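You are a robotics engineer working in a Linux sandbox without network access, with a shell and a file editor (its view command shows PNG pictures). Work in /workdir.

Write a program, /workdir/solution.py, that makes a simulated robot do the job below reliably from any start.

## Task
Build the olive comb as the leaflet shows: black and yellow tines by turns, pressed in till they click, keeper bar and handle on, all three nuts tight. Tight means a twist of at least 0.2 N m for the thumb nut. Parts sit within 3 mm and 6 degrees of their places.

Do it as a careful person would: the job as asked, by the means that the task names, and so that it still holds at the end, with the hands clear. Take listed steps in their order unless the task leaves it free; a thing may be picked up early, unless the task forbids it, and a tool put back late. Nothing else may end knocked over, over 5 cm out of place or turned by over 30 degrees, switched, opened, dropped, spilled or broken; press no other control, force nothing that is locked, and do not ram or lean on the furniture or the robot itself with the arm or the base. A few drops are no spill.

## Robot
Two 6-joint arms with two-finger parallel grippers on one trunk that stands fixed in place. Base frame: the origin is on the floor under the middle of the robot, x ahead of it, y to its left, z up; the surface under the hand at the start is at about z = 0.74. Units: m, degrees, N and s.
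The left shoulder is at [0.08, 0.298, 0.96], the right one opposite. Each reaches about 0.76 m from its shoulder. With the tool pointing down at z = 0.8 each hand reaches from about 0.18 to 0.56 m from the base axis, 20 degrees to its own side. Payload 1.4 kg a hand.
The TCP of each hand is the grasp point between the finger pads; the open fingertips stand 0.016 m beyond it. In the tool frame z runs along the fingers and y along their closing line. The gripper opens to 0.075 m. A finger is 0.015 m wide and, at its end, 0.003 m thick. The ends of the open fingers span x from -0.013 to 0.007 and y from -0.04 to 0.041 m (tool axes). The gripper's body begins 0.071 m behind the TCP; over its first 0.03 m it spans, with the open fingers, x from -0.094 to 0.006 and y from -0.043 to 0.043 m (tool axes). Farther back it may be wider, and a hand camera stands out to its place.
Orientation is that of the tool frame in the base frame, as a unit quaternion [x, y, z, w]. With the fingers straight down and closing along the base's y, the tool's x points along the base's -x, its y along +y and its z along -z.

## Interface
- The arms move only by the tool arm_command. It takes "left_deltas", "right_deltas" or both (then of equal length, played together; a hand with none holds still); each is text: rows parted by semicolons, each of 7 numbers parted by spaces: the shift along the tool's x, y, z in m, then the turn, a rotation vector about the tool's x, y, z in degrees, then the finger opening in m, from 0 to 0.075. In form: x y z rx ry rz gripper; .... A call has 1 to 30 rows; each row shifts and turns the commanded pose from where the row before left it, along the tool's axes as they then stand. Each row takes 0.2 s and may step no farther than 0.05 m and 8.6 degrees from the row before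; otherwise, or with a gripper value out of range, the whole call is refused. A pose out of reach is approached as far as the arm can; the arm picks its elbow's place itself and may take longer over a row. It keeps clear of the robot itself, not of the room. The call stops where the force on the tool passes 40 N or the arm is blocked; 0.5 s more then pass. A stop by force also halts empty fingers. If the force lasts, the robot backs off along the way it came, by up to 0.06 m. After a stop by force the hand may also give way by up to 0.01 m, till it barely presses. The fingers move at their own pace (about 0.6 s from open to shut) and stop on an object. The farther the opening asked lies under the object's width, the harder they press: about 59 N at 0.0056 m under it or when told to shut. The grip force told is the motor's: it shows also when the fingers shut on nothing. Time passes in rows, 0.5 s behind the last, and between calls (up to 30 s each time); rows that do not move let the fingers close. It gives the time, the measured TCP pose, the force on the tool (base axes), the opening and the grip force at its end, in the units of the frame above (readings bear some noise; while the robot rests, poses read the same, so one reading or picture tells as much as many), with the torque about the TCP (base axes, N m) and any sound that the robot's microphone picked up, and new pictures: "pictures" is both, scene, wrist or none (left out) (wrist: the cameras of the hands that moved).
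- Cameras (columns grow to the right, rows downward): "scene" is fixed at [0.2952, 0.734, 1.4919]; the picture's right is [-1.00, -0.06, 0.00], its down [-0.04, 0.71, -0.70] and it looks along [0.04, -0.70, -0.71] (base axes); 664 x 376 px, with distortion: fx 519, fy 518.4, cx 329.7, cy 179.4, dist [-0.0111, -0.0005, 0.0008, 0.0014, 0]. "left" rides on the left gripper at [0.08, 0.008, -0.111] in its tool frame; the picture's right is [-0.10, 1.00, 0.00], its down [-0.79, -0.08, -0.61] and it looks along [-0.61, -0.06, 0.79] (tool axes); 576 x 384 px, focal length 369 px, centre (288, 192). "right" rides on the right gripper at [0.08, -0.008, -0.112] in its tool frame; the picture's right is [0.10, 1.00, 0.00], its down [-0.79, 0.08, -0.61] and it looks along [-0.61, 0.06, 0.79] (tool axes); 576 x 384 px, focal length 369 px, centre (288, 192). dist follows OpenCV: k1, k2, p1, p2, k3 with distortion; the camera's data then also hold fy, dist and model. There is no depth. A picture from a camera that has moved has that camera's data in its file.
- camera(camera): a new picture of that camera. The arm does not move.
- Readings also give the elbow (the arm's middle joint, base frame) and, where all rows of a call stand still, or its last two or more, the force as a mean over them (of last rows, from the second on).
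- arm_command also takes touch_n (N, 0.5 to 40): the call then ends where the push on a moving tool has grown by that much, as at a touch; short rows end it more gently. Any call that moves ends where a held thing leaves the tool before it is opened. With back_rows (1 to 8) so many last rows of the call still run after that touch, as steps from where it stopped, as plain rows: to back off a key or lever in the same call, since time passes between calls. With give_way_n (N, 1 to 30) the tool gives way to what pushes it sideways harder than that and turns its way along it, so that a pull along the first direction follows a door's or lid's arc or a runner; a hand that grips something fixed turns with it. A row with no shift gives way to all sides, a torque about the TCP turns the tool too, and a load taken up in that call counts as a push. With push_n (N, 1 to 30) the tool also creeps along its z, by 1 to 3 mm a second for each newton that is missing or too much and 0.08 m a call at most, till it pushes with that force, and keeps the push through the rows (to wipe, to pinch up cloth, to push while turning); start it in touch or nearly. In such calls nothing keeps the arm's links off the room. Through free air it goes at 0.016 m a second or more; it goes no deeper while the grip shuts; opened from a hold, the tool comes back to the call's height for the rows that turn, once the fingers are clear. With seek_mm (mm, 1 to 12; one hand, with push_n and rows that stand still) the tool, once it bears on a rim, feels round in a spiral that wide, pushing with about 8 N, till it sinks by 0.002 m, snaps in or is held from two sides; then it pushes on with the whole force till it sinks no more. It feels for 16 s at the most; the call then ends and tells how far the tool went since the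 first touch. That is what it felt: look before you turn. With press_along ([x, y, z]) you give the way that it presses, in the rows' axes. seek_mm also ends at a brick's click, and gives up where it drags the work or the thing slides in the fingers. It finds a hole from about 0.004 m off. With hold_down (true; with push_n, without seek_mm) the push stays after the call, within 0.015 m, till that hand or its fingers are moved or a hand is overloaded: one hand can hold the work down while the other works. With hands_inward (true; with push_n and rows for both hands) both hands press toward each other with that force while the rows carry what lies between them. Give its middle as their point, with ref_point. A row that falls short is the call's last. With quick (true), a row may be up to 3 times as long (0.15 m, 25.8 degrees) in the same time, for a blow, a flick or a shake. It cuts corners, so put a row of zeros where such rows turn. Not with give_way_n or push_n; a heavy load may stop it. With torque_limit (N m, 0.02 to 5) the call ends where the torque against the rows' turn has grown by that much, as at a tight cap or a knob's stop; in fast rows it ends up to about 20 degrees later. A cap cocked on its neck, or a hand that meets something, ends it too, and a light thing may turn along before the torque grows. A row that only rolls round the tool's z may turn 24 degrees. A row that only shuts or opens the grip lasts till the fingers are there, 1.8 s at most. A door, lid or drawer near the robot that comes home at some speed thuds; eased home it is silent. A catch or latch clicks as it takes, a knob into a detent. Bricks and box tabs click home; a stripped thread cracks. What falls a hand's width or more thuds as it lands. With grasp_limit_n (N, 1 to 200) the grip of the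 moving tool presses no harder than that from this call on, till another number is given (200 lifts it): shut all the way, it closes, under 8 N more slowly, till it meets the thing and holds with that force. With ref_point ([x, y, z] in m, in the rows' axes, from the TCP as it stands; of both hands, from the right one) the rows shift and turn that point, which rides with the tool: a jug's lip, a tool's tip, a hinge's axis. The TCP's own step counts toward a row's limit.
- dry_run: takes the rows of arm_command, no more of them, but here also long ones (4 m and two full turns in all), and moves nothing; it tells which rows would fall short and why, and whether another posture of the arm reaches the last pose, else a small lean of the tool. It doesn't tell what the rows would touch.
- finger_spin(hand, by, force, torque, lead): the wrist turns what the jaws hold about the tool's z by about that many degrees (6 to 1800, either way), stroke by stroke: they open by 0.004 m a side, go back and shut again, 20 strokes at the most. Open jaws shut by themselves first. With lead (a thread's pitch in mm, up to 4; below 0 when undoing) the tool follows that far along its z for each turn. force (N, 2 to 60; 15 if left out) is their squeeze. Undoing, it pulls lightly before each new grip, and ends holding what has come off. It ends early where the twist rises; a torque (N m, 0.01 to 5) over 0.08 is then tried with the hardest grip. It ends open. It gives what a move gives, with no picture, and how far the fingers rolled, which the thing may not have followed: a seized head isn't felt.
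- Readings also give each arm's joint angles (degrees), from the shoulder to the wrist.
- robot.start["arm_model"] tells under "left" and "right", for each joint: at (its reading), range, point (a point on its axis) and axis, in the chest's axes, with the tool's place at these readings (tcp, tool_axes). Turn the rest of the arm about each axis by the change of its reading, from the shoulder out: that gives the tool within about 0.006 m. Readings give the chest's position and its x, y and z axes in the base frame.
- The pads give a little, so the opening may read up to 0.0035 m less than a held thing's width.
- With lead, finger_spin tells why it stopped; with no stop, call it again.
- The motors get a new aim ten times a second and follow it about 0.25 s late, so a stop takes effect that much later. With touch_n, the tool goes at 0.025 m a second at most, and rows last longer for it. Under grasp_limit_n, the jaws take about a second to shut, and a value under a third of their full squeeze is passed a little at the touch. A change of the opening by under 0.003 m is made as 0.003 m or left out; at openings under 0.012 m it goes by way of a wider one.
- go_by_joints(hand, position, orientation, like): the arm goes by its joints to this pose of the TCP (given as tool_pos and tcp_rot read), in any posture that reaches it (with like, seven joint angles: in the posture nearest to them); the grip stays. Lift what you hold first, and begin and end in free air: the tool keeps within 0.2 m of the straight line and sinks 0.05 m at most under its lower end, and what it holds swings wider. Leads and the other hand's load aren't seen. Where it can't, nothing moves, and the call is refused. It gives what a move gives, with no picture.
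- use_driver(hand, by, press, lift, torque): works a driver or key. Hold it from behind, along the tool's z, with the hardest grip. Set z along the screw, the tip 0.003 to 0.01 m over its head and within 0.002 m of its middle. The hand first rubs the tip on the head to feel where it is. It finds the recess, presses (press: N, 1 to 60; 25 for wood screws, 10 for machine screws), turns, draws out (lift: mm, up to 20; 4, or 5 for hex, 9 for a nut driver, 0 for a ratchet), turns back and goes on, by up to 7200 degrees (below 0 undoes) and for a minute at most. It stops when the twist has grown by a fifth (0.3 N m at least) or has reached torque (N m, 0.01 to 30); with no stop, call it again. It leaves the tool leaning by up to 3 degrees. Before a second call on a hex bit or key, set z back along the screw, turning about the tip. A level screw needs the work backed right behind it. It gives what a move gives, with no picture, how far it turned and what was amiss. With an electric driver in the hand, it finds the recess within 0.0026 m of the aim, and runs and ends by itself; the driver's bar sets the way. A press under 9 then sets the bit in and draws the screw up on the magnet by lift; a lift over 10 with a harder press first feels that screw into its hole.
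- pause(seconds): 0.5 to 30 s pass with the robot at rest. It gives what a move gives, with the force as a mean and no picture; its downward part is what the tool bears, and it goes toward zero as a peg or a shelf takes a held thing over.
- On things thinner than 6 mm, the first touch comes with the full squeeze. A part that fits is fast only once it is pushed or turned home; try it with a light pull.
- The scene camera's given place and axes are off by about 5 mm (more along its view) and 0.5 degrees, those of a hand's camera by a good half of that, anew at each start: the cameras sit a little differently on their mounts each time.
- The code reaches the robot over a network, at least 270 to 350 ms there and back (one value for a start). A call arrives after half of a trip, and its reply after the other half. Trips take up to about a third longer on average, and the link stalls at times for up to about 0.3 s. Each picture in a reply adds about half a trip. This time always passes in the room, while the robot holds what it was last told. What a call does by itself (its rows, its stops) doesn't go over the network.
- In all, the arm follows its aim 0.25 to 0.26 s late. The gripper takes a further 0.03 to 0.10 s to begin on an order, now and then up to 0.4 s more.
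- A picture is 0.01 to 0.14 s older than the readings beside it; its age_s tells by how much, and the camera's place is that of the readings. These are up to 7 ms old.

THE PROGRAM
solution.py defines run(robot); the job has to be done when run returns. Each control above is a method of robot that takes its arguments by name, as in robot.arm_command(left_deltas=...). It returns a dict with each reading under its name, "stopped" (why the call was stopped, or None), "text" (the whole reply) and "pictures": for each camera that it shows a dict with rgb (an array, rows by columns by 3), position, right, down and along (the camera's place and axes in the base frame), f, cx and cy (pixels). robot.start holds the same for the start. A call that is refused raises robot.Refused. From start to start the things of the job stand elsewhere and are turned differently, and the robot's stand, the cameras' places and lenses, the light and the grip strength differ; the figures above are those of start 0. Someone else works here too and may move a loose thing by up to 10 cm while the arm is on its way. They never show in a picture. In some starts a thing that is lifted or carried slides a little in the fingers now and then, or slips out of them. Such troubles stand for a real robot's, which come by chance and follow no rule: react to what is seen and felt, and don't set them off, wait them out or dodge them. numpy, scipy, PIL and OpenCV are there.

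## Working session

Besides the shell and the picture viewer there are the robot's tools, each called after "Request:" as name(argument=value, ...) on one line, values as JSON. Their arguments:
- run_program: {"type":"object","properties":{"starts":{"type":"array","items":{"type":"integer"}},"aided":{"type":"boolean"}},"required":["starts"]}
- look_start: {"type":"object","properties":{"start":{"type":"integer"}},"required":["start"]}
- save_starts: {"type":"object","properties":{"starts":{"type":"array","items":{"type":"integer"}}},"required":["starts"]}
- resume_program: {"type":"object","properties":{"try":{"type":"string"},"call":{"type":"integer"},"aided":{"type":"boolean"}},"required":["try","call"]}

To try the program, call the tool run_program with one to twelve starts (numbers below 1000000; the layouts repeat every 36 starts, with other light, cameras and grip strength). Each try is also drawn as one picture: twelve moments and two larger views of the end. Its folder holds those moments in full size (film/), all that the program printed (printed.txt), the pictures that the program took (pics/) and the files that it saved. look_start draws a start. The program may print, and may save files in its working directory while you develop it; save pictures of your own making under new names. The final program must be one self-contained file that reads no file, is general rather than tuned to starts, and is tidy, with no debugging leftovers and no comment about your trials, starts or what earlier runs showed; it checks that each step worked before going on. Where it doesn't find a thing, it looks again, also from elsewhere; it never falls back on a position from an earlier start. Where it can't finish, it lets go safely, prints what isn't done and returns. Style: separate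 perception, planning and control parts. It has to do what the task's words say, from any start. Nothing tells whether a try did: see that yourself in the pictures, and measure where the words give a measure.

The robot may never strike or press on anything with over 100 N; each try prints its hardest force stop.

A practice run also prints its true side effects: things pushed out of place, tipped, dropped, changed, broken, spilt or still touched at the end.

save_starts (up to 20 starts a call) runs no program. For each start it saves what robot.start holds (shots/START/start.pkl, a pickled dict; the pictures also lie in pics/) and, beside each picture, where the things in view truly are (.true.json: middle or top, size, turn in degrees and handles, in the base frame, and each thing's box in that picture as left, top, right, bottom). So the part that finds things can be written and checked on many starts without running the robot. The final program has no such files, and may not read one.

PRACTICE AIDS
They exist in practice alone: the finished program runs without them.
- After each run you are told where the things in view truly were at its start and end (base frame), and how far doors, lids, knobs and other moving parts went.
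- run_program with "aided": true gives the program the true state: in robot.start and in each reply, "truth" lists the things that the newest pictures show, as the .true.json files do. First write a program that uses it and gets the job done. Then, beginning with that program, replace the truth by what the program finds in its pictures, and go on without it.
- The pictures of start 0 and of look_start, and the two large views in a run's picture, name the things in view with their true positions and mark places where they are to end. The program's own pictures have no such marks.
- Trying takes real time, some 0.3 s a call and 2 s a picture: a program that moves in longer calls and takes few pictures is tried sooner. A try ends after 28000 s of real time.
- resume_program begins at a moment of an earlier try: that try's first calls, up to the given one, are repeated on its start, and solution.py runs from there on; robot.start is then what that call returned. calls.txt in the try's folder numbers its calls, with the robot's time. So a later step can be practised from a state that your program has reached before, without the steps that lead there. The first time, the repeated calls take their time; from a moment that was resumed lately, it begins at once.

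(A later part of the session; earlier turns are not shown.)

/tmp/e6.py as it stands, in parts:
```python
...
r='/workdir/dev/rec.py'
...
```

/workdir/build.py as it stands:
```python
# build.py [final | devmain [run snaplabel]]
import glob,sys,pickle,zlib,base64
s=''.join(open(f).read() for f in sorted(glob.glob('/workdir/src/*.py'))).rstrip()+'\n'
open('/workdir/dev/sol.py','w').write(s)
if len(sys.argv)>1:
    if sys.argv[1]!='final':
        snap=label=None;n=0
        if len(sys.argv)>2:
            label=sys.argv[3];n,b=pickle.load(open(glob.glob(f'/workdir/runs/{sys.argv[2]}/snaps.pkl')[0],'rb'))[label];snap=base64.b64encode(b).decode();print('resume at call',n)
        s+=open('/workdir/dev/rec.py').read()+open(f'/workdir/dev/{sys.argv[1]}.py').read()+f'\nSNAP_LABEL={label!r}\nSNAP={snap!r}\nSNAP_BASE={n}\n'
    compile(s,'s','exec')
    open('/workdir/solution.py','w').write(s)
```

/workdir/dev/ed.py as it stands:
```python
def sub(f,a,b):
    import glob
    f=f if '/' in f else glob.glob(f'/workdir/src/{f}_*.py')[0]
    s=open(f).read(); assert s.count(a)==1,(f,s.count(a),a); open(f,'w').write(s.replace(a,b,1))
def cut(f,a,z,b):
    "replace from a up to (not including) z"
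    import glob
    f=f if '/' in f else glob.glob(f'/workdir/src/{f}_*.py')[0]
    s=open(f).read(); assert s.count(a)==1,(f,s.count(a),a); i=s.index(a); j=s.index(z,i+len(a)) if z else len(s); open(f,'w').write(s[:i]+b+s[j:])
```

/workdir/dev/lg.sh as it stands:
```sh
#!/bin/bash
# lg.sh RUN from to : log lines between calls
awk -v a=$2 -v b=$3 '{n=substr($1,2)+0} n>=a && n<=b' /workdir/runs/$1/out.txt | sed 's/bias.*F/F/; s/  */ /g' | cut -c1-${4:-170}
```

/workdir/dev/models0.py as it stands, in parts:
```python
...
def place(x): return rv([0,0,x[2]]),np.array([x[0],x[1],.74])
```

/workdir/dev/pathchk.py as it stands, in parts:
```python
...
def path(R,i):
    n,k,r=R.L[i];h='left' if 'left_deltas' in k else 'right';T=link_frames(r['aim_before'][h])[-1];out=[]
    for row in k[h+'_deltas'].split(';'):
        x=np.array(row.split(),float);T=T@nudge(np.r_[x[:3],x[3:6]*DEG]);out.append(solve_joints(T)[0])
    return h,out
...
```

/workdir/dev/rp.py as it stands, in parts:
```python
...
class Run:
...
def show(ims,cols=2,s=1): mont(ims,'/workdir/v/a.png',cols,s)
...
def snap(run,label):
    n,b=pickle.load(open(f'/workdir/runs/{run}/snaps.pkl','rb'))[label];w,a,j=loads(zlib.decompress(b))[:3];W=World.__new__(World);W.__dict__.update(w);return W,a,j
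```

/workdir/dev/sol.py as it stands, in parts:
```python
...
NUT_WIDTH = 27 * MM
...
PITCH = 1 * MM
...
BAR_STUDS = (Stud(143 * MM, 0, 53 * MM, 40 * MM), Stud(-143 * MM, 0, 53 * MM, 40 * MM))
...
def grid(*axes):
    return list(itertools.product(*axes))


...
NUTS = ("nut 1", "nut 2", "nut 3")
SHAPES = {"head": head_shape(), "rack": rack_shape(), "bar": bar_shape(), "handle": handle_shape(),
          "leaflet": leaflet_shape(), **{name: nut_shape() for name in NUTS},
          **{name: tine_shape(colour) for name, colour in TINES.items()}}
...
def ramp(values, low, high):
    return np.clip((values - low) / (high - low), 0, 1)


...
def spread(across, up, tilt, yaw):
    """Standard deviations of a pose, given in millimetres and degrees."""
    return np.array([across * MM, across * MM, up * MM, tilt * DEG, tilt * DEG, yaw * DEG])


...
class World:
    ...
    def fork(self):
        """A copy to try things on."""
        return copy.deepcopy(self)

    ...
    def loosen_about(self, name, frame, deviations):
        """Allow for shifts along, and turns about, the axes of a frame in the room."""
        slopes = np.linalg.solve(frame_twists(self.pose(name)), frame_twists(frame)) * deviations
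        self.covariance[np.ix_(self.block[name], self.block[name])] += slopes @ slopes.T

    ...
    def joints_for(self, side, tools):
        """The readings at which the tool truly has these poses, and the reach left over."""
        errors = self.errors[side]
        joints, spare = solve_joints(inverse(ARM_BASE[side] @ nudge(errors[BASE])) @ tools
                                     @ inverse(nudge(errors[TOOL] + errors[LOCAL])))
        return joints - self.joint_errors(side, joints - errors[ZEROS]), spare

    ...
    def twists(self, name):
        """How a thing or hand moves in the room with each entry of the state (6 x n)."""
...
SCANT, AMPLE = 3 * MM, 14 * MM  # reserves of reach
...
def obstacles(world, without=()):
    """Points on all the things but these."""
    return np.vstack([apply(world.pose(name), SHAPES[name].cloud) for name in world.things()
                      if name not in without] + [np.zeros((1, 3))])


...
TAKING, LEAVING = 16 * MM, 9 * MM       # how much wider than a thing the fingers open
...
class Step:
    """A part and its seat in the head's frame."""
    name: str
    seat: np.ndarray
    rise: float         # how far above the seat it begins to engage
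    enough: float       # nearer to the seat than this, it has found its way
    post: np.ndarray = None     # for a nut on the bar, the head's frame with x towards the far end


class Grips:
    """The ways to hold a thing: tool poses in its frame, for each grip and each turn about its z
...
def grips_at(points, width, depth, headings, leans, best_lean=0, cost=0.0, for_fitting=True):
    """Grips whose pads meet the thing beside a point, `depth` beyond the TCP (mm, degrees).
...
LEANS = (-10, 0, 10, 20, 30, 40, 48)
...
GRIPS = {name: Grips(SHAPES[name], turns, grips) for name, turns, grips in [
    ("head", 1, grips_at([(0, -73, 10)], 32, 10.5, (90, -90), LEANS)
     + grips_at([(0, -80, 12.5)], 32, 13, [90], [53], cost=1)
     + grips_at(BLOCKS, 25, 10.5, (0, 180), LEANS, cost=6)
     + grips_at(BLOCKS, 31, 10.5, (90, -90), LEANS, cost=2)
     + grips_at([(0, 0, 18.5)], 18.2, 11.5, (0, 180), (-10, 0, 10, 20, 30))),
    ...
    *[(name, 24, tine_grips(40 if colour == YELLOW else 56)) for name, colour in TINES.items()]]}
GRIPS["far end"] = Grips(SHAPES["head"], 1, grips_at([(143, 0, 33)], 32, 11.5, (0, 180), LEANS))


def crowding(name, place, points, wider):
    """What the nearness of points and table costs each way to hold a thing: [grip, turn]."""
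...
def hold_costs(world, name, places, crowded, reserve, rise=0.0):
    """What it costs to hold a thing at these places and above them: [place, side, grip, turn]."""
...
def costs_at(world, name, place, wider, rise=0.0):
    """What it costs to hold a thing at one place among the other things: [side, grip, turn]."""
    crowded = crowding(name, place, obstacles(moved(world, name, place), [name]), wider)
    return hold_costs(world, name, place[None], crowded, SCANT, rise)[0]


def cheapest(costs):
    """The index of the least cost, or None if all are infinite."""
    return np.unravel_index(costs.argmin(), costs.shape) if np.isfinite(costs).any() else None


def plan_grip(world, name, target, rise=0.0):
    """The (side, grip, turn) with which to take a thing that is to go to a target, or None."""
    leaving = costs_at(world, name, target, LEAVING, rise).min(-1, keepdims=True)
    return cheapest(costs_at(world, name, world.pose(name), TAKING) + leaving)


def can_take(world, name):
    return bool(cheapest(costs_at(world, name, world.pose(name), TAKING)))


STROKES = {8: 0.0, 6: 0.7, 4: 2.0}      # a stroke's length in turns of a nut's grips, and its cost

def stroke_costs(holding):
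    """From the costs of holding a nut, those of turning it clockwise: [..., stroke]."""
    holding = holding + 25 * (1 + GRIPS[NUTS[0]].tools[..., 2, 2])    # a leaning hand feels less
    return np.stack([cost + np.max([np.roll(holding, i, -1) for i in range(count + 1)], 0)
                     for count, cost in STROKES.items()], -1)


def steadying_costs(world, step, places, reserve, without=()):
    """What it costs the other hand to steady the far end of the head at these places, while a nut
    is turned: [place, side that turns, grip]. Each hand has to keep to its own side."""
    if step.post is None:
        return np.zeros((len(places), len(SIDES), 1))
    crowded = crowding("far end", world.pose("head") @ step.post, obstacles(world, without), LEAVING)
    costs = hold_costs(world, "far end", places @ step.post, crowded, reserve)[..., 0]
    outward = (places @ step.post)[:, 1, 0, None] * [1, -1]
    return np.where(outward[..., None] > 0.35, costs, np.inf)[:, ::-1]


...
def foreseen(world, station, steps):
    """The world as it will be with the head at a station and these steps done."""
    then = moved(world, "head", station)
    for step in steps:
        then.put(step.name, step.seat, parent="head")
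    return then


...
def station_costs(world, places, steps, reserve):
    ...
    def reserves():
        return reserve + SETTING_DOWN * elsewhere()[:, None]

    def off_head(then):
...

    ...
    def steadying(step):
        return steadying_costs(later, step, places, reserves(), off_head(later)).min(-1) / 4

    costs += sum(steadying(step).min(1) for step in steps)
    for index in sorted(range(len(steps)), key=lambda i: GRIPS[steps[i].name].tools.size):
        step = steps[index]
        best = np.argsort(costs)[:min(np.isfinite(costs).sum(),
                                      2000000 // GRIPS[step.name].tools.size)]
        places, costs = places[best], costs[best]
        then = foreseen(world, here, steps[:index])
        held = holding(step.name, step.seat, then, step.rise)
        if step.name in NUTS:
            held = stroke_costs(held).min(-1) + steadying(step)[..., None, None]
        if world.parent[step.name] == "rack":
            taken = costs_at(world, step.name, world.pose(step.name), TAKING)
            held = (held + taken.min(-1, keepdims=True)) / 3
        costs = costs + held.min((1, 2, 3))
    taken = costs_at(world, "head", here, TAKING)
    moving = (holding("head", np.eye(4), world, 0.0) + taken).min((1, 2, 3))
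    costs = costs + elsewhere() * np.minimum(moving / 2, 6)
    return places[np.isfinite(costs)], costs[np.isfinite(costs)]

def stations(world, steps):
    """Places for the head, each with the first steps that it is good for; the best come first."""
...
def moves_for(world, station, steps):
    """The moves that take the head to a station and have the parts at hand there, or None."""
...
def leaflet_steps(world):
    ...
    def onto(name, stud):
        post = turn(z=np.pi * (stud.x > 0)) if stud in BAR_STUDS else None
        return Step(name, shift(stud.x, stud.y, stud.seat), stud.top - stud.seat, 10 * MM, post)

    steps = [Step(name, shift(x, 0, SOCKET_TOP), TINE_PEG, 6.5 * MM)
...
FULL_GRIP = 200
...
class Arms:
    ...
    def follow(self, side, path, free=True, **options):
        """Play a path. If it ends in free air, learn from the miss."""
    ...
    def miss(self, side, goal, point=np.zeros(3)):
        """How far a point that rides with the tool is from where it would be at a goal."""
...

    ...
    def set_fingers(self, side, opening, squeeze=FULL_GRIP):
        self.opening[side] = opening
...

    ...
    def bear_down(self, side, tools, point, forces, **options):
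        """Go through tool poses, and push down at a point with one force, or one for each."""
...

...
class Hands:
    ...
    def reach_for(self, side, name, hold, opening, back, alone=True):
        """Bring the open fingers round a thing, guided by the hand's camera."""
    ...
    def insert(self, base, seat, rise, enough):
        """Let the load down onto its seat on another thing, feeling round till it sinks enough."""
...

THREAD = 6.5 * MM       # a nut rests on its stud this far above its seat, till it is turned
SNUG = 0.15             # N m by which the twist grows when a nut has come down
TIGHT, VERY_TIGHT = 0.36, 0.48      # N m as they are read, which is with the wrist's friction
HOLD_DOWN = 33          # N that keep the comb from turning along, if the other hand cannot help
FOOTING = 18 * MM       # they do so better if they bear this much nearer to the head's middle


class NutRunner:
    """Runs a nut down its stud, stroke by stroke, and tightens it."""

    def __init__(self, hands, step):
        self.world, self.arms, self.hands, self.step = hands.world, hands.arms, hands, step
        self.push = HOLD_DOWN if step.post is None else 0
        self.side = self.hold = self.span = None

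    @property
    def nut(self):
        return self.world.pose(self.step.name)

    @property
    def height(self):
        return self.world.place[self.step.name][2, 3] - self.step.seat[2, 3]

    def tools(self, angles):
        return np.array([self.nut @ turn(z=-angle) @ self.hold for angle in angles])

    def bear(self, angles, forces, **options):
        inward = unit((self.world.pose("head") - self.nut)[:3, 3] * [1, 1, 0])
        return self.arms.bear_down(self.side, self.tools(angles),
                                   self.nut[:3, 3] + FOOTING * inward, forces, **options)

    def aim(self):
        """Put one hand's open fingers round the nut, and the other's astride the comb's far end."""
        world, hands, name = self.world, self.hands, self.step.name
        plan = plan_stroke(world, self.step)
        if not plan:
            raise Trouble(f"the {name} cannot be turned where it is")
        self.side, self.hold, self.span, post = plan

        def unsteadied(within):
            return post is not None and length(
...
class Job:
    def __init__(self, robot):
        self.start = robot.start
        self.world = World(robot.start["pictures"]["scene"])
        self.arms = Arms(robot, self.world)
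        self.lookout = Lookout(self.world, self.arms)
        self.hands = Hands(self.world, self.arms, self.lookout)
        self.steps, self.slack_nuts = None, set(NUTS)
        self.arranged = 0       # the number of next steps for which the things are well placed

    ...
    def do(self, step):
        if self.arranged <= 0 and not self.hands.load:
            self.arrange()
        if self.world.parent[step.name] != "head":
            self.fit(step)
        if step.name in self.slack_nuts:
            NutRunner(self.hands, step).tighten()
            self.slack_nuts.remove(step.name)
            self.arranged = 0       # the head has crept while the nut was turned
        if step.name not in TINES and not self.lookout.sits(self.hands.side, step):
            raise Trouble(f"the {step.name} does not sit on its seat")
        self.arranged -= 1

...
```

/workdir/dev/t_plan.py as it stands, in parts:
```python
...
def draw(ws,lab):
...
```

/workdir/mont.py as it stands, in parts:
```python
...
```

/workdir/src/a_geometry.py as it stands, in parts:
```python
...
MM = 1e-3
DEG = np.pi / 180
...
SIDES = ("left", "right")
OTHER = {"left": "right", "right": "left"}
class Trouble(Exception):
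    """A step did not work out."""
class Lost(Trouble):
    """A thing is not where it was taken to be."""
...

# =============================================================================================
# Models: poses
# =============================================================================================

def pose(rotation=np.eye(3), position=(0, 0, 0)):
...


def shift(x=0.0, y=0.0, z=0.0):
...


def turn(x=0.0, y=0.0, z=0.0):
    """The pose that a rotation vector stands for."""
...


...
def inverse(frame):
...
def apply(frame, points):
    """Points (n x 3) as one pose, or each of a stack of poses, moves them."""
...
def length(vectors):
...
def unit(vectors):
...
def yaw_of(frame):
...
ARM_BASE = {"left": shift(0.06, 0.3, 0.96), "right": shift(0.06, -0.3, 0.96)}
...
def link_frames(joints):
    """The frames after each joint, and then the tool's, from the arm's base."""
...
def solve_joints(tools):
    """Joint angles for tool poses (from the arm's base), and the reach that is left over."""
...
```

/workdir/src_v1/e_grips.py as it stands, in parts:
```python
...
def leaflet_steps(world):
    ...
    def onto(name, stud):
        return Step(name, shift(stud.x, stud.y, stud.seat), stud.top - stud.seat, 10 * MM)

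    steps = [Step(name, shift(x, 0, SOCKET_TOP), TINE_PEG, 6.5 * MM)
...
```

```bash
cd /workdir && export OMP_NUM_THREADS=1 && python - <<'EOF'
import sys; sys.path.insert(0,'dev')
from ed import *
sub('e','''    post: np.ndarray = None     # for a nut on the bar, the head's frame with x towards the far end
''','')
sub('e','''        post = turn(z=np.pi * (stud.x > 0)) if stud in BAR_STUDS else None
        return Step(name, shift(stud.x, stud.y, stud.seat), stud.top - stud.seat, 10 * MM, post)
''','''        return Step(name, shift(stud.x, stud.y, stud.seat), stud.top - stud.seat, 10 * MM)
''')
sub('e','''GRIPS["far end"] = Grips(SHAPES["head"], 1, grips_at([(143, 0, 33)], 32, 11.5, (0, 180), LEANS))
''','''GRIPS["end"] = Grips(SHAPES["head"], 2,
                     grips_at([(143, 0, 33)], 32, 11.5, (0, 180), (-30, -20, *LEANS)))
''')
cut('e','def steadying_costs(','''

# =============================================================================================
# Planning: places on the table''','''def steadying_costs(world, seat, places, reserve, without=()):
    """What it costs the other hand to steady an end of the head at these places, while a nut is
    turned on a seat: [place, side that turns, grip, end]. Each hand keeps to its own side."""
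    head = world.pose("head")
    points = np.vstack([obstacles(world, without), apply(head @ seat, TURNING_HAND)])
    costs = hold_costs(world, "end", places, crowding("end", head, points, LEAVING), reserve)
    leftward = places[:, 1, :3] @ unit((GRIPS["end"].tools[0] - seat)[:, :3, 3]).T
    return np.where(np.stack([leftward, -leftward], 1)[:, :, None] > 0.35, costs, np.inf)[:, ::-1]


def plan_stroke(world, step):
    """The side, first hold and angle of a stroke that turns a nut, and where on the head the other
    hand has to be; or None."""
    head = world.pose("head")
    steadying = steadying_costs(world, step.seat, head[None], SCANT)[0]
    choice = cheapest(stroke_costs(costs_at(world, step.name, head @ step.seat, LEAVING)
                                   + steadying.min((1, 2), keepdims=True)))
    if choice is None:
        return None
    side, grip, first, stroke = choice
    return (SIDES[side], GRIPS[step.name].tools[grip, first], list(STROKES)[stroke] * 15 * DEG,
            GRIPS["end"].tools[cheapest(steadying[side])])
''')
sub('e','''

def stroke_costs(''','''TURNING_HAND = np.array([point for point in grid(*[range(-105, 106, 15)] * 2, range(15, 240, 15))
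                         if np.hypot(*point[:2]) <= min(30 + point[2], 105)]) * MM


def stroke_costs(''')
sub('e','''        return steadying_costs(later, step, places, reserves(), off_head(later)).min(-1) / 4

    costs += sum(steadying(step).min(1) for step in steps)
''','''        return steadying_costs(later, step.seat, places, reserves(), off_head(later)).min((2, 3)) / 4

    costs += sum(steadying(step).min(1) for step in steps if step.name in NUTS)
''')
cut('g','THREAD = 6.5 * MM','''

# =============================================================================================
# Job: the steps''','''THREAD = 6.5 * MM       # a nut rests on its stud this far above its seat, till it is turned
SNUG = 0.15             # N m by which the twist grows when a nut has come down
TIGHT = 0.32            # N m as they are read, which is with the wrist's friction
WRINGS = 3              # at first much of the twist can be mere rubbing, so one is not enough
HOLD_DOWN = 10          # N that keep the comb from swerving under the hand that wrings


class NutRunner:
    """Runs a nut down its stud, stroke by stroke, and tightens it."""

    def __init__(self, hands, step):
        self.world, self.arms, self.hands, self.step = hands.world, hands.arms, hands, step
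        self.side = self.hold = self.span = None
        self.twists = []        # what the nut has borne since it became snug

    @property
    def nut(self):
        return self.world.pose(self.step.name)

    @property
    def height(self):
        return self.world.place[self.step.name][2, 3] - self.step.seat[2, 3]

    def tools(self, angles):
        return np.array([self.nut @ turn(z=-angle) @ self.hold for angle in angles])

    def bear(self, angles, forces, **options):
        return self.arms.bear_down(self.side, self.tools(angles), self.nut[:3, 3], forces, **options)

    def aim(self):
        """Put one hand's open fingers astride an end of the comb, and the other's round the nut."""
        world, hands, name = self.world, self.hands, self.step.name
        plan = plan_stroke(world, self.step)
        if not plan:
            raise Trouble(f"the {name} cannot be turned where it is")
        self.side, self.hold, self.span, post = plan

        def off_post():
            return length(self.arms.miss(OTHER[self.side], world.pose("head") @ post))

        if off_post() > 12 * MM:
            hands.reach_for(OTHER[self.side], "head", post, GRIPS["end"].widths[0] + LEAVING, 70 * MM)
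        hands.reach_for(self.side, name, self.hold, NUT_WIDTH + LEAVING, 55 * MM, alone=False)
        if off_post() > 18 * MM:
            raise Lost("head")

    def grip(self, squeeze):
        self.arms.set_fingers(self.side, 0, squeeze)
        if abs(self.world.gap[self.side] - NUT_WIDTH + MM) > 3 * MM:
            self.arms.set_fingers(self.side, NUT_WIDTH + LEAVING)
            raise Lost("head")

    def angle(self):
        return -yaw_of(inverse(self.nut) @ self.world.pose(self.side) @ inverse(self.hold))

    def release(self, drift):
        """Let go of the nut, and note how far it has gone down and the head may have turned."""
        world, name = self.world, self.step.name
        sunk = min(PITCH * self.angle() / (2 * np.pi), self.height)
        self.arms.set_fingers(self.side, NUT_WIDTH + LEAVING)
        world.place[name] = shift(z=-sunk) @ world.place[name]
        world.loosen_about("head", self.nut, spread(1.5, 0, 0, drift))

    def stroke(self):
        """Grip the nut, turn it and let it go. Tells whether it became snug."""
        self.grip(FULL_GRIP if self.height < 1.4 * PITCH else 15)
        free = self.bear(np.arange(self.span, DEG, -15 * DEG)[::-1], 0, torque_limit=SNUG)
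        snug = "torque" in (self.arms.reply["stopped"] or "")
        self.release(0.6 if free else 3)
        if not free and not snug:
            raise Trouble(f"the {self.side} arm was stopped as it turned the {self.step.name}")
        return snug

    def run_down(self):
        turned = 0.0
        for strokes in itertools.count():
            if strokes % 4 == 0:
                self.aim()
            else:
                back = self.tools(np.arange(0, self.span - DEG, 15 * DEG)[::-1])
                self.arms.follow(self.side, self.world.joints_for(self.side, back)[0], quick=True)
            if self.stroke():
                return
            turned += self.span
            if turned / (2 * np.pi) > 1.6 * THREAD / PITCH:
                raise Trouble(f"the {self.step.name} does not take the thread")

    def wring(self):
        """Turn the snug nut on with the hardest grip. Returns the twist that it bears."""
        self.aim()
        self.grip(FULL_GRIP)
        angles = np.arange(-10, 61, 5).clip(0, 45) * DEG
        self.bear(angles, HOLD_DOWN * ramp(np.arange(len(angles)), -1, 2))
        twist = self.arms.twist(self.side, self.nut[:3, 3])
        self.bear([self.angle() - 4 * DEG] * 3, np.linspace(HOLD_DOWN, 0, 3))
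        self.release(4)
        return twist

    def tighten(self):
        for _ in range(2 * WRINGS + 1):
            if len(self.twists) >= WRINGS and self.twists[-1] >= TIGHT:
                return
            if not self.twists:
                self.run_down()
            twist = self.wring()
            self.twists = [*self.twists, twist] if twist > SNUG else []
        raise Trouble(f"the {self.step.name} does not get tight")
''')
sub('g','''        self.steps, self.slack_nuts = None, set(NUTS)
''','''        self.steps, self.runners = None, {}
''')
sub('g','''        if step.name in self.slack_nuts:
            NutRunner(self.hands, step).tighten()
            self.slack_nuts.remove(step.name)
''','''        if step.name in NUTS:
            self.runners.setdefault(step.name, NutRunner(self.hands, step)).tighten()
''')
EOF
sed -n '/^def unit/,/^def ramp/p;/^def grid/,+3p' src/a_geometry.py | head -30; python build.py && (timeout 570 python dev/t_plan.py "range(0,18)" v/a.png > /tmp/p1.txt 2>&1 & timeout 570 python dev/t_plan.py "range(18,36)" v/b.png > /tmp/p2.txt 2>&1; wait); cat /tmp/p1.txt /tmp/p2.txt
```

```text
def unit(vectors):
    return vectors / np.maximum(length(vectors), 1e-12)[..., None]


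def wrap(angle, period=2 * np.pi):
    return (angle + period / 2) % period - period / 2


def on_table(x, y, yaw):
    """One pose, or a stack of poses, flat on the table."""
    x, y, yaw = np.broadcast_arrays(x, y, yaw)
    out = np.zeros(x.shape + (4, 4)) + shift(z=TABLE_Z)
    out[..., 0, 0] = out[..., 1, 1] = np.cos(yaw)
    out[..., 1, 0], out[..., 0, 1] = np.sin(yaw), -np.sin(yaw)
    out[..., 0, 3], out[..., 1, 3] = x, y
    return out


def yaw_of(frame):
    return np.arctan2(frame[..., 1, 0], frame[..., 0, 0])


def tilt_of(frame):
    return np.arccos(np.clip(frame[..., 2, 2], -1, 1))


def between(start, end, shares):
    """Poses along the straight way from one pose to another."""
    spin = rotation_vector(inverse(start) @ end)
    way = end[:3, 3] - start[:3, 3]
 0 <16> [b] [n] nR30/r0:60+10 nL0/l0:90+10 nR0/l10:60+30 23s
 1 <16> [HR1 0.41,0.02,-59] nR30/r0:90+10 nR30/l10:60+0 nR0/l0:90+20 21s
 2 <16> [h] [HR66 0.39,0.01,-59] nR30/r0:90+10 nR20/l10:60+0 nR20/l0:90+20 22s
 3 <16> [h] [HR4 0.41,-0.03,-59] nR30/r0:90+10 nR10/l20:60+0 nR0/l0:90+20 19s
 4 <16> [b] [h] [HR2 0.43,-0.01,-59] nR30/r0:90+10 nR10/l10:60+0 nR30/l0:90+20 20s
 5 <16> [n] [HL65 0.44,0.04,-90] nR0/r10:90+10 nL0/l10:90+10 nR0/r0:60+20 19s
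 6 <16> [n] [n] [HR38 0.50,-0.01,-100] nR20/r0:60+10 nL0/l10:60+10 nR0/r0:60+20 18s
 7 <16> [b] [h] [HL2 0.42,-0.04,-59] nR0/r0:90+10 nR0/l20:60+0 nR0/l0:90+20 18s
 8 <16> [b] [h] [n] [n] [n] [HL4 0.50,-0.02,-90] nR0/r0:60+10 nL0/l0:60+10 nR20/r0:60+20 20s
 9 <14> [b] [n] [HL64 0.45,0.03,100] nL30/l10:90+10 nR30/r0:90+10 <2> [HL10 0.51,0.05,-40] nR30/r30+30 32s
10 <16> [b] [h] [n] [HL4 0.50,-0.04,-100] nR30/r10:90+10 nL0/l10:60+10 nR0/r0:60+20 18s
11 <16> [b] nR0/r10:90+10 nR30/l0:60+10 nR0/r0:60+20 22s
12 <16> [HR61 0.47,-0.06,140] [HR66 0.44,-0.00,-59] nR30/r10:90+10 nR30/l10:60+0 nR20/l0:90+30 19s
13 <16> [HR2 0.41,-0.02,-120] nR0/r10:60+0 nR30/l0:90+10 nR0/r0:90+20 20s
14 <14> [h] [n] [n] [HR4 0.48,-0.22,-69] nR10/r0+20 nR30/l20:60+0 <2> [h] [HR4 0.54,-0.20,-19] nR30/r0:90+30 33s
15 <16> [h] [n] [HL46 0.39,-0.06,119] nR0/l20:60+0 nR0/r0:90+10 nR0/r0+30 22s
16 <16> [h] [HR11 0.43,-0.01,130] nR0/l20:60+10 nR10/r10:90+10 nR20/r20:90+30 23s
17 <16> [h] [n] [HL2 0.44,-0.01,-120] nR0/r10:60+0 nL0/l10:90+10 nR0/r0:90+30 19s
18 [SLIDE handle 0.04 [-0.03 -0.02]] <16> [b] [h] [n] [n] [HL48 0.52,-0.16,119] [HR66 0.52,-0.14,-69] nR0/r10:90+20 nR30/l20:60+10 nR0/r30+30 23s
19 <16> [HL1 0.42,-0.04,-109] nR0/r0:60+10 nR30/l0:90+10 nR0/r0:90+20 20s
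20 <16> [n] [HL6 0.46,0.05,-109] nR20/r10:60+0 nL0/l0:90+10 nR10/r10:90+20 21s
21 <16> [n] [HL3 0.47,-0.02,-109] nR0/r0:60+0 nL0/l10:60+10 nR0/r0:90+20 19s
22 <16> [h] [HR5 0.44,-0.00,-69] nR0/r0:90+10 nR20/l10:60+0 nR20/l0:90+20 20s
23 <14> [b] [n] [HR62 0.43,-0.13,100] nR0/l10:60+0 nR20/r0:90+10 <2> [h] [HR9 0.53,-0.23,-19] nR30/r0:90+30 34s
24 [SLIDE nut 3 0.075 [-0.03  0.02]] <14> [n] [HR13 0.43,-0.06,110] nR30/l10:60+0 nR0/r0:90+10 <2> [h] [n] [HR9 0.53,-0.08,0] nR10/r10:90+30 39s
25 <16> [HL1 0.40,-0.03,-109] nR0/r0:60+10 nR30/l0:90+10 nR0/r0:90+20 19s
26 <16> [b] [n] [HL3 0.42,0.01,-120] nR0/r10:60+0 nR30/l0:90+10 nR20/r0:90+20 20s
27 <16> [b] [n] [HL1 0.45,0.04,-109] nR0/r10:60+0 nL0/l0:90+10 nR0/r10:90+20 21s
28 <16> [n] [HR3 0.43,0.04,-69] nR0/r0:90+10 nR30/l0:60+0 nR30/l0:90+20 21s
29 <16> [n] [HL2 0.43,0.07,-109] nR30/r10:60+0 nL0/l0:90+10 nR20/r10:90+20 20s
30 <16> [n] [HR4 0.45,-0.00,-59] nR30/r10:90+10 nR20/l10:60+0 nR30/l0:90+30 18s
31 <16> [n] [HL66 0.49,0.01,-100] nR20/r10:90+10 nL30/l0:60+10 nR30/r0:60+20 17s
32 <14> [n] [HR14 0.67,-0.39,-40] [HR28 0.43,-0.06,100] nR30/l0:60+0 nR0/r0:90+10 <2> [HR9 0.53,-0.30,-30] nR0/r0:90+48 35s
33 [SLIDE nut 3 0.075 [-0.04 -0.01]] <16> [b] [h] [n] [HL11 0.43,0.01,-59] nR0/r0:90+10 nL0/l10:60+0 nR30/l0:90+20 19s
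34 [SLIDE nut 2 0.075 [-0.04 -0.01]] <16> [h] [n] [HL12 0.40,-0.04,119] nR30/l20:60+0 nR30/r0:90+10 nR10/r10+30 17s
35 <16> [h] [n] [HL1 0.44,0.07,-109] nR0/r10:60+0 nL0/l0:90+10 nR10/r10:90+20 19s
```

```bash
cd /workdir && export OMP_NUM_THREADS=1 && python - <<'EOF'
import sys; sys.path.insert(0,'dev')
from ed import *
sub('e','grid(*[range(-105, 106, 15)] * 2','grid(*[range(-120, 121, 15)] * 2')
sub('e','min(30 + point[2], 105)','min(30 + point[2], 120)')
EOF
python build.py; cat > /tmp/q.py <<'EOF'
import sys;sys.path.insert(0,'/workdir/dev')
from rp import *
from t_plan import draw
w,a,j=snap('022_start45','trouble668');steps=j['steps']
print([(n,w.pose(n)[:2,3],w.parent[n],can_take(w,n)) for n in (*NUTS,'handle','head')],w.table,len(w.mishaps))
k=0
for st,served in stations(w,steps):
    then=foreseen(w,st,[]);name=steps[0].name
    onward=costs_at(then,name,st@steps[0].seat,LEAVING,steps[0].rise).min(-1)
    print(len(served),st[:2,3],round(yaw_of(st)/DEG),'onward',onward.min(1),'stroke',bool(plan_stroke(then,steps[0])),'grip',plan_grip(w,'head',st),moves_for(w.fork(),st,served) is not None)
    k+=1
    if k>8: break
show([draw([w,w],'')],1,2)
EOF
python /tmp/q.py
```

```text
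[('nut 1', array([0.41, 0.08]), None, True), ('nut 2', array([ 0.51, -0.27]), 'head', True), ('nut 3', array([ 0.61, -0.35]), None, True), ('handle', array([ 0.48, -0.4 ]), None, True), ('head', array([ 0.51, -0.13]), None, True)] (array([ 0.39, -0.46]), array([1.01, 0.48])) 16
3 [ 0.51 -0.13] -90 onward [1.89  inf] stroke True grip (np.int64(1), np.int64(4), np.int64(0)) True
3 [ 0.51 -0.06] -90 onward [1.34  inf] stroke True grip (np.int64(1), np.int64(4), np.int64(0)) True
3 [ 0.51 -0.08] -90 onward [1.39  inf] stroke True grip (np.int64(1), np.int64(4), np.int64(0)) True
1 [ 0.47 -0.08] -90 onward [1.02 3.99] stroke True grip (np.int64(1), np.int64(4), np.int64(0)) True
1 [ 0.47 -0.06] -90 onward [1.01  inf] stroke True grip (np.int64(1), np.int64(4), np.int64(0)) True
1 [ 0.49 -0.06] -90 onward [1.1 inf] stroke True grip (np.int64(1), np.int64(4), np.int64(0)) True
1 [ 0.47 -0.16] -80 onward [1.34 1.46] stroke True grip (np.int64(1), np.int64(4), np.int64(0)) True
1 [ 0.49 -0.06] -80 onward [1.07  inf] stroke True grip (np.int64(1), np.int64(4), np.int64(0)) True
1 [ 0.47 -0.1 ] 80 onward [ inf 1.07] stroke True grip None True
```

View /workdir/v/a.png

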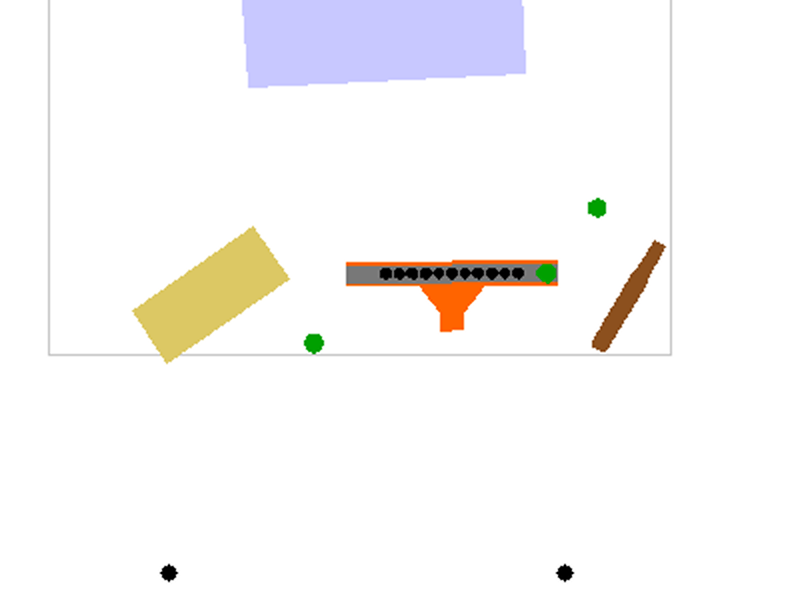

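```bash
cd /workdir && export OMP_NUM_THREADS=1 && python - <<'EOF'
import sys; sys.path.insert(0,'dev')
from ed import *
sub('e','grips_at([(143, 0, 33)], 32, 11.5','grips_at([(143, 0, 33)], 41, 11.5')
sub('e','crowding("end", head, points, LEAVING)','crowding("end", head, points, 0)')
sub('g','GRIPS["end"].widths[0] + LEAVING, 70 * MM','GRIPS["end"].widths[0], 70 * MM')
EOF
python build.py; sh dev/lg.sh 021_start54 338 397 150 | grep -v "> twist" | tail -n +1 | cut -c1-150 | head -90
```

```text
[338 886] track left rack True 388/421 [-0.4 -0.1 0. ] [ 0. -0. 0.1] arm [-0.1 -0.5 -0.1]
[339 888] glide l [510. 138. 814.] lean 46 miss [ 0.1 0.8 -0.1] F [-1.0, 0.7, -0.2] gap 25.2
[340 889] > insert head (0.020 0.000 0) 0.0110 0.0065
[342 898] travel l [505. -58. 939.] lean 46 miss [ 0.6 1.8 -1. ] F [0.2, -0.9, 2.3] gap 9.2
[343 898] track left black tine 4 True 75/79 [ 0.4 -0.2 0.3] [-0.2 -0.2 -0. ] arm [0. 0. 0.]
[343 898] track left head True 39/50 37/49 [-0.4 -0.4 -0. ] [-0. 0. -0.4] arm [ 0.1 -0.1 0.2]
[344 906] travel l [ 522. -160. 838.] lean 46 miss [ 0.2 -0.3 -2.2] F [4.2, -3.5, -1.0] gap 9.2
[345 906] track left black tine 4 False 12/43 15/44 [ 0. 0. -0.] [-0. -0. 0.] arm [0. 0. 0.]
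[345 906] track left head True 110/163 105/156 [-1.8 1.5 0. ] [ 0. 0. -0.1] arm [-2.2 -1.3 -1.2]
[346 910] glide l [ 523. -158. 838.] lean 46 miss [-1.2 -2.5 2.4] F [15.3, -11.2, -1.2] gap 9.2
[347 911] glide l [ 523. -158. 838.] lean 46 miss [-0.7 0.9 -3.9] F [-0.6, 0.5, -0.3] gap 9.2
[348 913] glide l [ 523. -158. 838.] lean 46 miss [ 0.3 0.8 -1.9] F [-14.9, 11.0, -0.6] gap 9.2
[349 914] glide l [ 523. -158. 838.] lean 46 miss [-0.4 0.1 1.5] F [-1.8, 1.2, -1.4] gap 8.8
[350 916] glide l [ 523. -158. 821.] lean 46 miss [ 1.1 -3. 3. ] F [-1.5, 1.3, 0.8] gap 9.2
[350 916] > press left [ 0.53 -0.17 0.77] 22
[351 920] TEXT heard: snap
[351 920] > let_go head (0.020 0.000 0)
[352 922] SNAP black tine 5
[352 922] > take black tine 5 (1 3 11)
[354 931] travel l [ 200. 500. 1000.] lean 0 miss [ 1.3 -1.4 -0.6] F [1.5, 2.6, 1.2] gap 19.0
[355 937] travel r [460. 77. 888.] lean 30 miss [ 0.4 -3.1 4.5] F [-9.8, -9.1, -1.8] gap 40.8
[356 937] track right rack True 126/135 [-0.2 -0.6 -0. ] [-0. 0. 0.1] arm [ 0.3 -0.2 0.2]
[357 943] travel r [491. 106. 815.] lean 30 miss [ 0.6 -0.8 -1.3] F [1.5, 1.0, 0.6] gap 25.8
[358 943] track right rack True 11/204 176/193 [ 0. -7.2 0. ] [ 0. -0. 0.5] arm [ 0.1 -0.1 -1.5]
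[358 943] TROUBLE the rack is not where it was ['fit', 'take', 'reach_for']
[358 943] SNAP trouble358
[358 943] > find_again rack
[360 952] travel r [ 200. -500. 1000.] lean 0 miss [ 4.8 -4.3 3.6] F [2.5, -1.9, 1.0] gap 25.8
[361 956] travel l [449. 188. 964.] lean 0 miss [ 0.3 1.6 -1.3] F [-1.6, 2.2, -1.4] gap 19.0
[362 956] recognise left rack True 216/221 216/221 23/144 [ 0.5 4.8 -0. ] [ 0. 0. -0.6] arm [-0.2 0.2 -0.4]
[362 956] PLAN (7 ()) cpu 7.80
[362 956] > take black tine 5 (1 3 12)
[363 970] travel l [ 200. 500. 1000.] lean 0 miss [ 0.3 -1.6 1. ] F [3.2, 3.5, 0.8] gap 19.0
[364 976] travel r [466. 71. 888.] lean 30 miss [-0.9 -3.3 5.5] F [-4.1, -3.3, -0.8] gap 25.8
[365 976] track right rack True 147/158 [-0.5 0.5 -0. ] [-0. 0. 0.2] arm [-0.6 0.4 0.2]
[366 982] travel r [490. 107. 815.] lean 30 miss [1. 0.7 7.4] F [2.0, 2.1, 0.1] gap 25.8
[367 982] track right rack None 23/207 78/189 [0. 0. 0.] [0. 0. 0.] arm [0. 0. 0.]
[368 985] glide r [490. 107. 815.] lean 30 miss [-2.3 -1.2 -5. ] F [-3.2, -3.1, 0.3] gap 25.8
[369 986] glide r [490. 107. 815.] lean 30 miss [-1.1 0.6 -1.5] F [-3.4, -2.9, -0.1] gap 25.8
[370 988] glide r [490. 107. 815.] lean 30 miss [-0.3 0.8 -1. ] F [-0.3, 1.0, -0.8] gap 25.8
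[371 989] > insert head (0.060 0.000 0) 0.0110 0.0065
[372 996] TEXT right hand out of reach, approached as far as the arm can: row 23 (row 23: joint 4 at its end (1 is at the shoulder); short by 0.046 m 
[372 996] TROUBLE the right arm was stopped on its way ['fit', 'insert', 'travel']
[372 996] SNAP trouble372
[372 996] > put_back
[372 996] > insert rack (0.054 0.024 0) 0.0110 0.0050
[373 1001] travel r [460. 59. 932.] lean 30 miss [-3.1 -1.7 4.1] F [-8.5, -6.7, -3.3] gap 8.8
[374 1001] track right black tine 5 True 35/69 65/69 [0.8 0.3 5.8] [ 0.3 -1.4 0. ] arm [0. 0. 0.]
[374 1001] track right rack True 31/94 84/93 [0.5 7.1 0. ] [-0. 0. 2.8] arm [-0.2 -0. -0.1]
[374 1001] > put_back
[374 1001] > insert rack (0.054 0.024 0) 0.0110 0.0050
[375 1006] travel r [458. 79. 915.] lean 29 miss [-3.1 -4.1 -2.4] F [3.0, 2.7, 0.5] gap 8.8
[376 1006] track right black tine 5 True 70/70 [-0.2 -0. 0.2] [ 0. -0.6 0. ] arm [0. 0. 0.]
[376 1006] track right rack True 106/113 [ 0.1 -0. 0. ] [-0. 0. -0.] arm [ 0.1 -0. -0.1]
[376 1006] > put_back
[376 1006] > insert rack (0.054 0.024 0) 0.0110 0.0050
[377 1010] travel r [462. 66. 928.] lean 28 miss [-3.7 1.6 -2.9] F [4.8, 5.7, 1.7] gap 8.8
[378 1010] track right black tine 5 True 67/70 [-0.2 -0. 0.1] [ 0. -0.3 0. ] arm [0. 0. 0.]
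[378 1010] track right rack True 84/91 [-0. 0.2 0. ] [-0. 0. -0.] arm [-0.2 0.2 -0.1]
[378 1010] > put_back
[378 1010] > insert rack (0.054 0.024 0) 0.0110 0.0050
[379 1014] travel r [460. 81. 915.] lean 28 miss [-0.5 -4.3 -4.5] F [11.1, 10.2, 1.7] gap 8.8
[380 1014] track right black tine 5 True 68/69 [-0.1 -0. 0.1] [ 0. -0.3 0. ] arm [0. 0. 0.]
[380 1014] track right rack True 109/115 [-0.3 -0.5 0. ] [-0. 0. 0.] arm [ 1. -1.1 -0.6]
[380 1014] > put_back
[380 1014] > insert rack (0.054 0.024 0) 0.0110 0.0050
[381 1019] travel r [463. 67. 928.] lean 28 miss [-3.7 -0.2 -6.1] F [3.5, 2.7, 1.3] gap 8.8
[382 1019] track right black tine 5 True 65/69 [-0.1 -0. 0.1] [ 0. -0.1 0. ] arm [0. 0. 0.]
[382 1019] track right rack True 89/95 [-0. -0.4 0. ] [-0. -0. 0.] arm [ 0.9 -0.9 -0.2]
[382 1019] > put_back
[382 1019] > insert rack (0.054 0.024 0) 0.0110 0.0050
[383 1024] travel r [461. 82. 915.] lean 27 miss [ 0.7 -2.4 -0.2] F [11.0, 10.5, 2.9] gap 8.8
[384 1024] track right black tine 5 True 68/70 [-0.1 -0. 0.1] [ 0. -0.1 0. ] arm [0. 0. 0.]
[384 1024] track right rack True 98/105 [ 0.1 -0.5 0. ] [0. 0. 0.] arm [ 1.2 -0.7 -0.6]
[384 1024] > put_back
[384 1024] > insert rack (0.054 0.024 0) 0.0110 0.0050
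[385 1028] travel r [463. 68. 929.] lean 27 miss [-4.8 1.5 -3.1] F [11.9, 10.5, 2.9] gap 8.8
[386 1028] track right black tine 5 True 67/69 [-0. -0. 0.] [ 0. -0.1 0. ] arm [0. 0. 0.]
[386 1028] track right rack True 87/92 [-0.1 -0.2 0. ] [-0. 0. 0.] arm [ 0.6 -0.8 -0.3]
[386 1028] > put_back
[386 1028] > insert rack (0.054 0.024 0) 0.0110 0.0050
[387 1032] travel r [461. 83. 915.] lean 27 miss [-2.8 -2.5 -5.9] F [11.7, 10.8, 2.5] gap 8.8
[388 1032] track right black tine 5 True 69/69 [-0. -0. 0.] [ 0. -0.1 0. ] arm [0. 0. 0.]
[388 1032] track right rack True 111/117 [-0.3 -0.5 0. ] [-0. 0. 0.] arm [ 1.9 -1.9 -0.9]
[388 1032] > put_back
[388 1032] > insert rack (0.054 0.024 0) 0.0110 0.0050
[389 1037] travel r [463. 69. 929.] lean 27 miss [-6. 0. -5.7] F [2.5, 2.9, 1.6] gap 8.8
[390 1037] track right black tine 5 True 68/69 [-0. -0. 0.] [ 0. -0.1 0. ] arm [0. 0. 0.]
[390 1037] track right rack True 93/97 [-0. -0.2 0. ] [-0. -0. 0.] arm [ 1. -0.8 -0. ]
[390 1037] > put_back
```

```bash
cd /workdir && sed -n 128,195p src/a_geometry.py; cat > /tmp/q.py <<'EOF'
import sys;sys.path.insert(0,'/workdir/dev')
from rp import *
for run,i in (('021_start54',372),('021_start59',714)):
  R=Run(run);n,kw,r=R.L[i];print([l for l in r['text'].split('\n') if 'reach' in l]);print(R.L[i-1][2].get('right_joint angles'),r['right_joint angles'],r['right_tool_pos'])
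  T=link_frames(r['aim_before']['right'])[-1]
  for k,row in enumerate(kw['right_deltas'].split(';')):
    v=np.array(row.split(),float);D=shift(*v[:3]);D[:3,:3]=Rotation.from_rotvec(v[3:6]*DEG).as_matrix();T=T@D
    j,s=solve_joints(T)
    if k%2==0: print(k+1,(ARM_BASE['right']@T)[:3,3]*1000//1,(j/DEG).round(),round(s*1000,1))
EOF
python /tmp/q.py
```

```text
    """The pose with the proper rotation that is nearest to three rounded axes."""
    u, _, vt = np.linalg.svd(np.transpose(axes))
    return pose(u @ vt, position)


# =============================================================================================
# Models: the arm
# =============================================================================================

ARM_BASE = {"left": shift(0.06, 0.3, 0.96), "right": shift(0.06, -0.3, 0.96)}
READING_SIGNS = {"left": np.array([-1, 1, 1, 1, 1, 1]), "right": np.array([1, 1, 1, 1, -1, -1])}
READING_ZEROS = np.array([0, 0, 90, 90, 90, 0])
JOINT_LOW = np.array([-120, -60, -88, -178, -88, -118]) * DEG
JOINT_HIGH = np.array([120, 118, 85, -2, 88, 118]) * DEG
JOINT_AXES = np.array([[0, 0, 1], [0, 1, 0], [0, 1, 0], [0, 1, 0], [1, 0, 0], [0, 0, 1.0]])
LINKS = np.array([[0, 0, 0], [20, 0, 0], [0, 0, 264], [245, 0, 60], [0, 0, -74], [0, 0, 0]]) * MM
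LINK_SHIFTS = [shift(*link) for link in LINKS]
JOINT_SPINS = [np.pad(np.cross(np.eye(3), axis), (0, 1)) for axis in JOINT_AXES]
FINGERS_DOWN = turn(y=np.pi)
WRIST_TO_TOOL = FINGERS_DOWN @ shift(0.044, 0, 0.1663)
CAMERA_MOUNT = {
    "left": from_axes([[-0.0974, 0.9953, 0], [-0.7872, -0.077, -0.6119], [-0.609, -0.0597, 0.791]],
                      (0.0802, 0.0081, -0.1118)),
    "right": from_axes([[0.0974, 0.9953, 0], [-0.7872, 0.077, -0.6119], [-0.609, 0.0597, 0.791]],
                       (0.0802, -0.0081, -0.1118)),
}


def link_frames(joints):
    """The frames after each joint, and then the tool's, from the arm's base."""
    frames = [np.eye(4)]
    angles = np.moveaxis(joints, -1, 0)[..., None, None]
    for link, spin, sine, cosine in zip(LINK_SHIFTS, JOINT_SPINS, np.sin(angles), np.cos(angles)):
        frames.append(frames[-1] @ (link + sine * spin + (1 - cosine) * (spin @ spin)))
    return np.array(frames[1:] + [frames[-1] @ WRIST_TO_TOOL])


def joint_twists(frames):
    axes = np.einsum("nij,nj->ni", frames[:6, :3, :3], JOINT_AXES)
    return hinge_twists(frames[:6, :3, 3], axes)


def solve_joints(tools):
    """Joint angles for tool poses (from the arm's base), and the reach that is left over."""
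    wrist = tools @ inverse(WRIST_TO_TOOL)
    x, y, z = np.moveaxis(wrist[..., :3, 3], -1, 0)
    swing = np.arctan2(y, x)
    rest = on_table(0, 0, -swing)[..., :3, :3] @ wrist[..., :3, :3]
    pitch = np.arctan2(rest[..., 0, 2], rest[..., 2, 2])
    sway = -np.arcsin(np.clip(rest[..., 1, 2], -1, 1))
    roll = np.arctan2(rest[..., 1, 0], rest[..., 1, 1])
    ahead = np.hypot(x, y) - LINKS[1, 0] - LINKS[4, 2] * np.sin(pitch)
    up = z - LINKS[4, 2] * np.cos(pitch)
    upper, fore, span = length(LINKS[2]), length(LINKS[3]), np.hypot(ahead, up)
    bend = np.arccos(np.clip((span**2 - upper**2 - fore**2) / (2 * upper * fore), -1, 1))
    shoulder = np.arctan2(ahead, up) - np.arctan2(fore * np.sin(bend), upper + fore * np.cos(bend))
    elbow = bend - np.arctan2(LINKS[3, 0], LINKS[3, 2])
    joints = np.stack([swing, shoulder, elbow, pitch - shoulder - elbow, sway, roll], -1)
    return joints, upper + fore - span


def sag_loads(joints):
    """Roughly the torques (N m) of the arm's own weight on shoulder and elbow."""
    shoulder, elbow = joints[..., 1], joints[..., 2]
    on_elbow = 4.2 * np.cos(shoulder + elbow - 0.24)
    return np.stack([7.2 * np.sin(shoulder) + on_elbow, on_elbow], -1)


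['right hand out of reach, approached as far as the arm can: row 23 (row 23: joint 4 at its end (1 is at the shoulder); short by 0.046 m and 1.0 degrees)']
[41.0, 70.6, 0.0, 33.1, 50.9, 80.4, -10.9] [7.0, 20.6, 0.0, 73.9, 87.6, 62.4, -82.1] [0.3999, -0.2195, 1.0064]
1 [489. 101. 821.] [ 41.  72. -61. -37.  10.  11.] 4.7
3 [487.  99. 865.] [ 41.  70. -68. -29.  10.  11.] 1.4
5 [475.  88. 908.] [ 41.  65. -66. -24.  10.  11.] 1.9
7 [462.  75. 950.] [ 41.  59. -66. -19.  10.  11.] 1.9
9 [448.  62. 987.] [ 41.  55. -67. -14.  10.  11.] 1.6
11 [ 440.   54. 1002.] [ 41.  52. -64. -14.  10.  11.] 2.8
13 [444.  44. 998.] [ 40.  53. -65. -12.  11.  14.] 2.3
15 [460.  -7. 999.] [ 34.  53. -67.  -5.  14.  26.] 1.6
17 [ 467.  -77. 1005.] [ 26.  46. -56.  -3.  18.  43.] 7.8
19 [ 452. -146. 1006.] [ 18.  36. -39.  -3.  22.  60.] 26.8
21 [ 412. -202. 1006.] [ 10.  23. -20.  -4.  26.  76.] 60.2
23 [ 440. -214. 1016.] [  7.  34. -38.   7.  28.  83.] 29.1
25 [ 486. -206. 1000.] [  7.  56. -74.  21.  28.  83.] 0.1
27 [ 484. -235. 1001.] [  2.  56. -74.  25.  31.  94.] 0.1
29 [ 488. -238.  997.] [  2.  57. -74.  25.  31.  95.] 0.1
['right hand out of reach, approached as far as the arm can: row 24 (row 24: joint 4, 6 at its end (1 is at the shoulder); short by 0.019 m and 1.0 degrees)']
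None [6.6, 29.1, 0.0, 75.4, 87.0, 61.0, -116.0] [0.4242, -0.2111, 0.9497]
1 [ 407. -193.  965.] [ 18.  16.  -1. -30.  -1.  -0.] 108.0
3 [ 407. -193.  992.] [ 18.  16.  -8. -23.  -1.  -0.] 89.2
5 [ 406. -193. 1009.] [ 17.  17. -13. -19.  -1.  -0.] 77.8
7 [ 407. -195. 1013.] [ 17.  18. -14. -17.  -0.   2.] 73.9
9 [ 409. -200. 1018.] [ 16.  20. -19. -13.   3.  13.] 62.7
11 [ 414. -206. 1022.] [ 15.  24. -25.  -7.   7.  27.] 50.1
13 [ 402. -215. 1022.] [ 14.  22. -23.  -4.  10.  41.] 54.8
15 [ 382. -223. 1015.] [ 12.  17. -15.  -5.  15.  56.] 72.5
17 [ 373. -227. 1003.] [ 11.  16. -10.  -4.  19.  71.] 83.9
19 [ 377. -226.  984.] [ 9. 18. -8. -4. 23. 87.] 89.7
21 [ 388. -221.  966.] [  7.  21.  -7.  -5.  27. 103.] 92.2
23 [ 410. -214.  954.] [  6.  26. -11.  -3.  30. 117.] 80.9
25 [ 456. -202.  952.] [  7.  39. -30.   4.  31. 118.] 41.7
27 [ 468. -199.  949.] [  7.  42. -35.   5.  31. 118.] 32.6
29 [ 468. -199.  939.] [  7.  41. -31.   2.  31. 118.] 39.2
```

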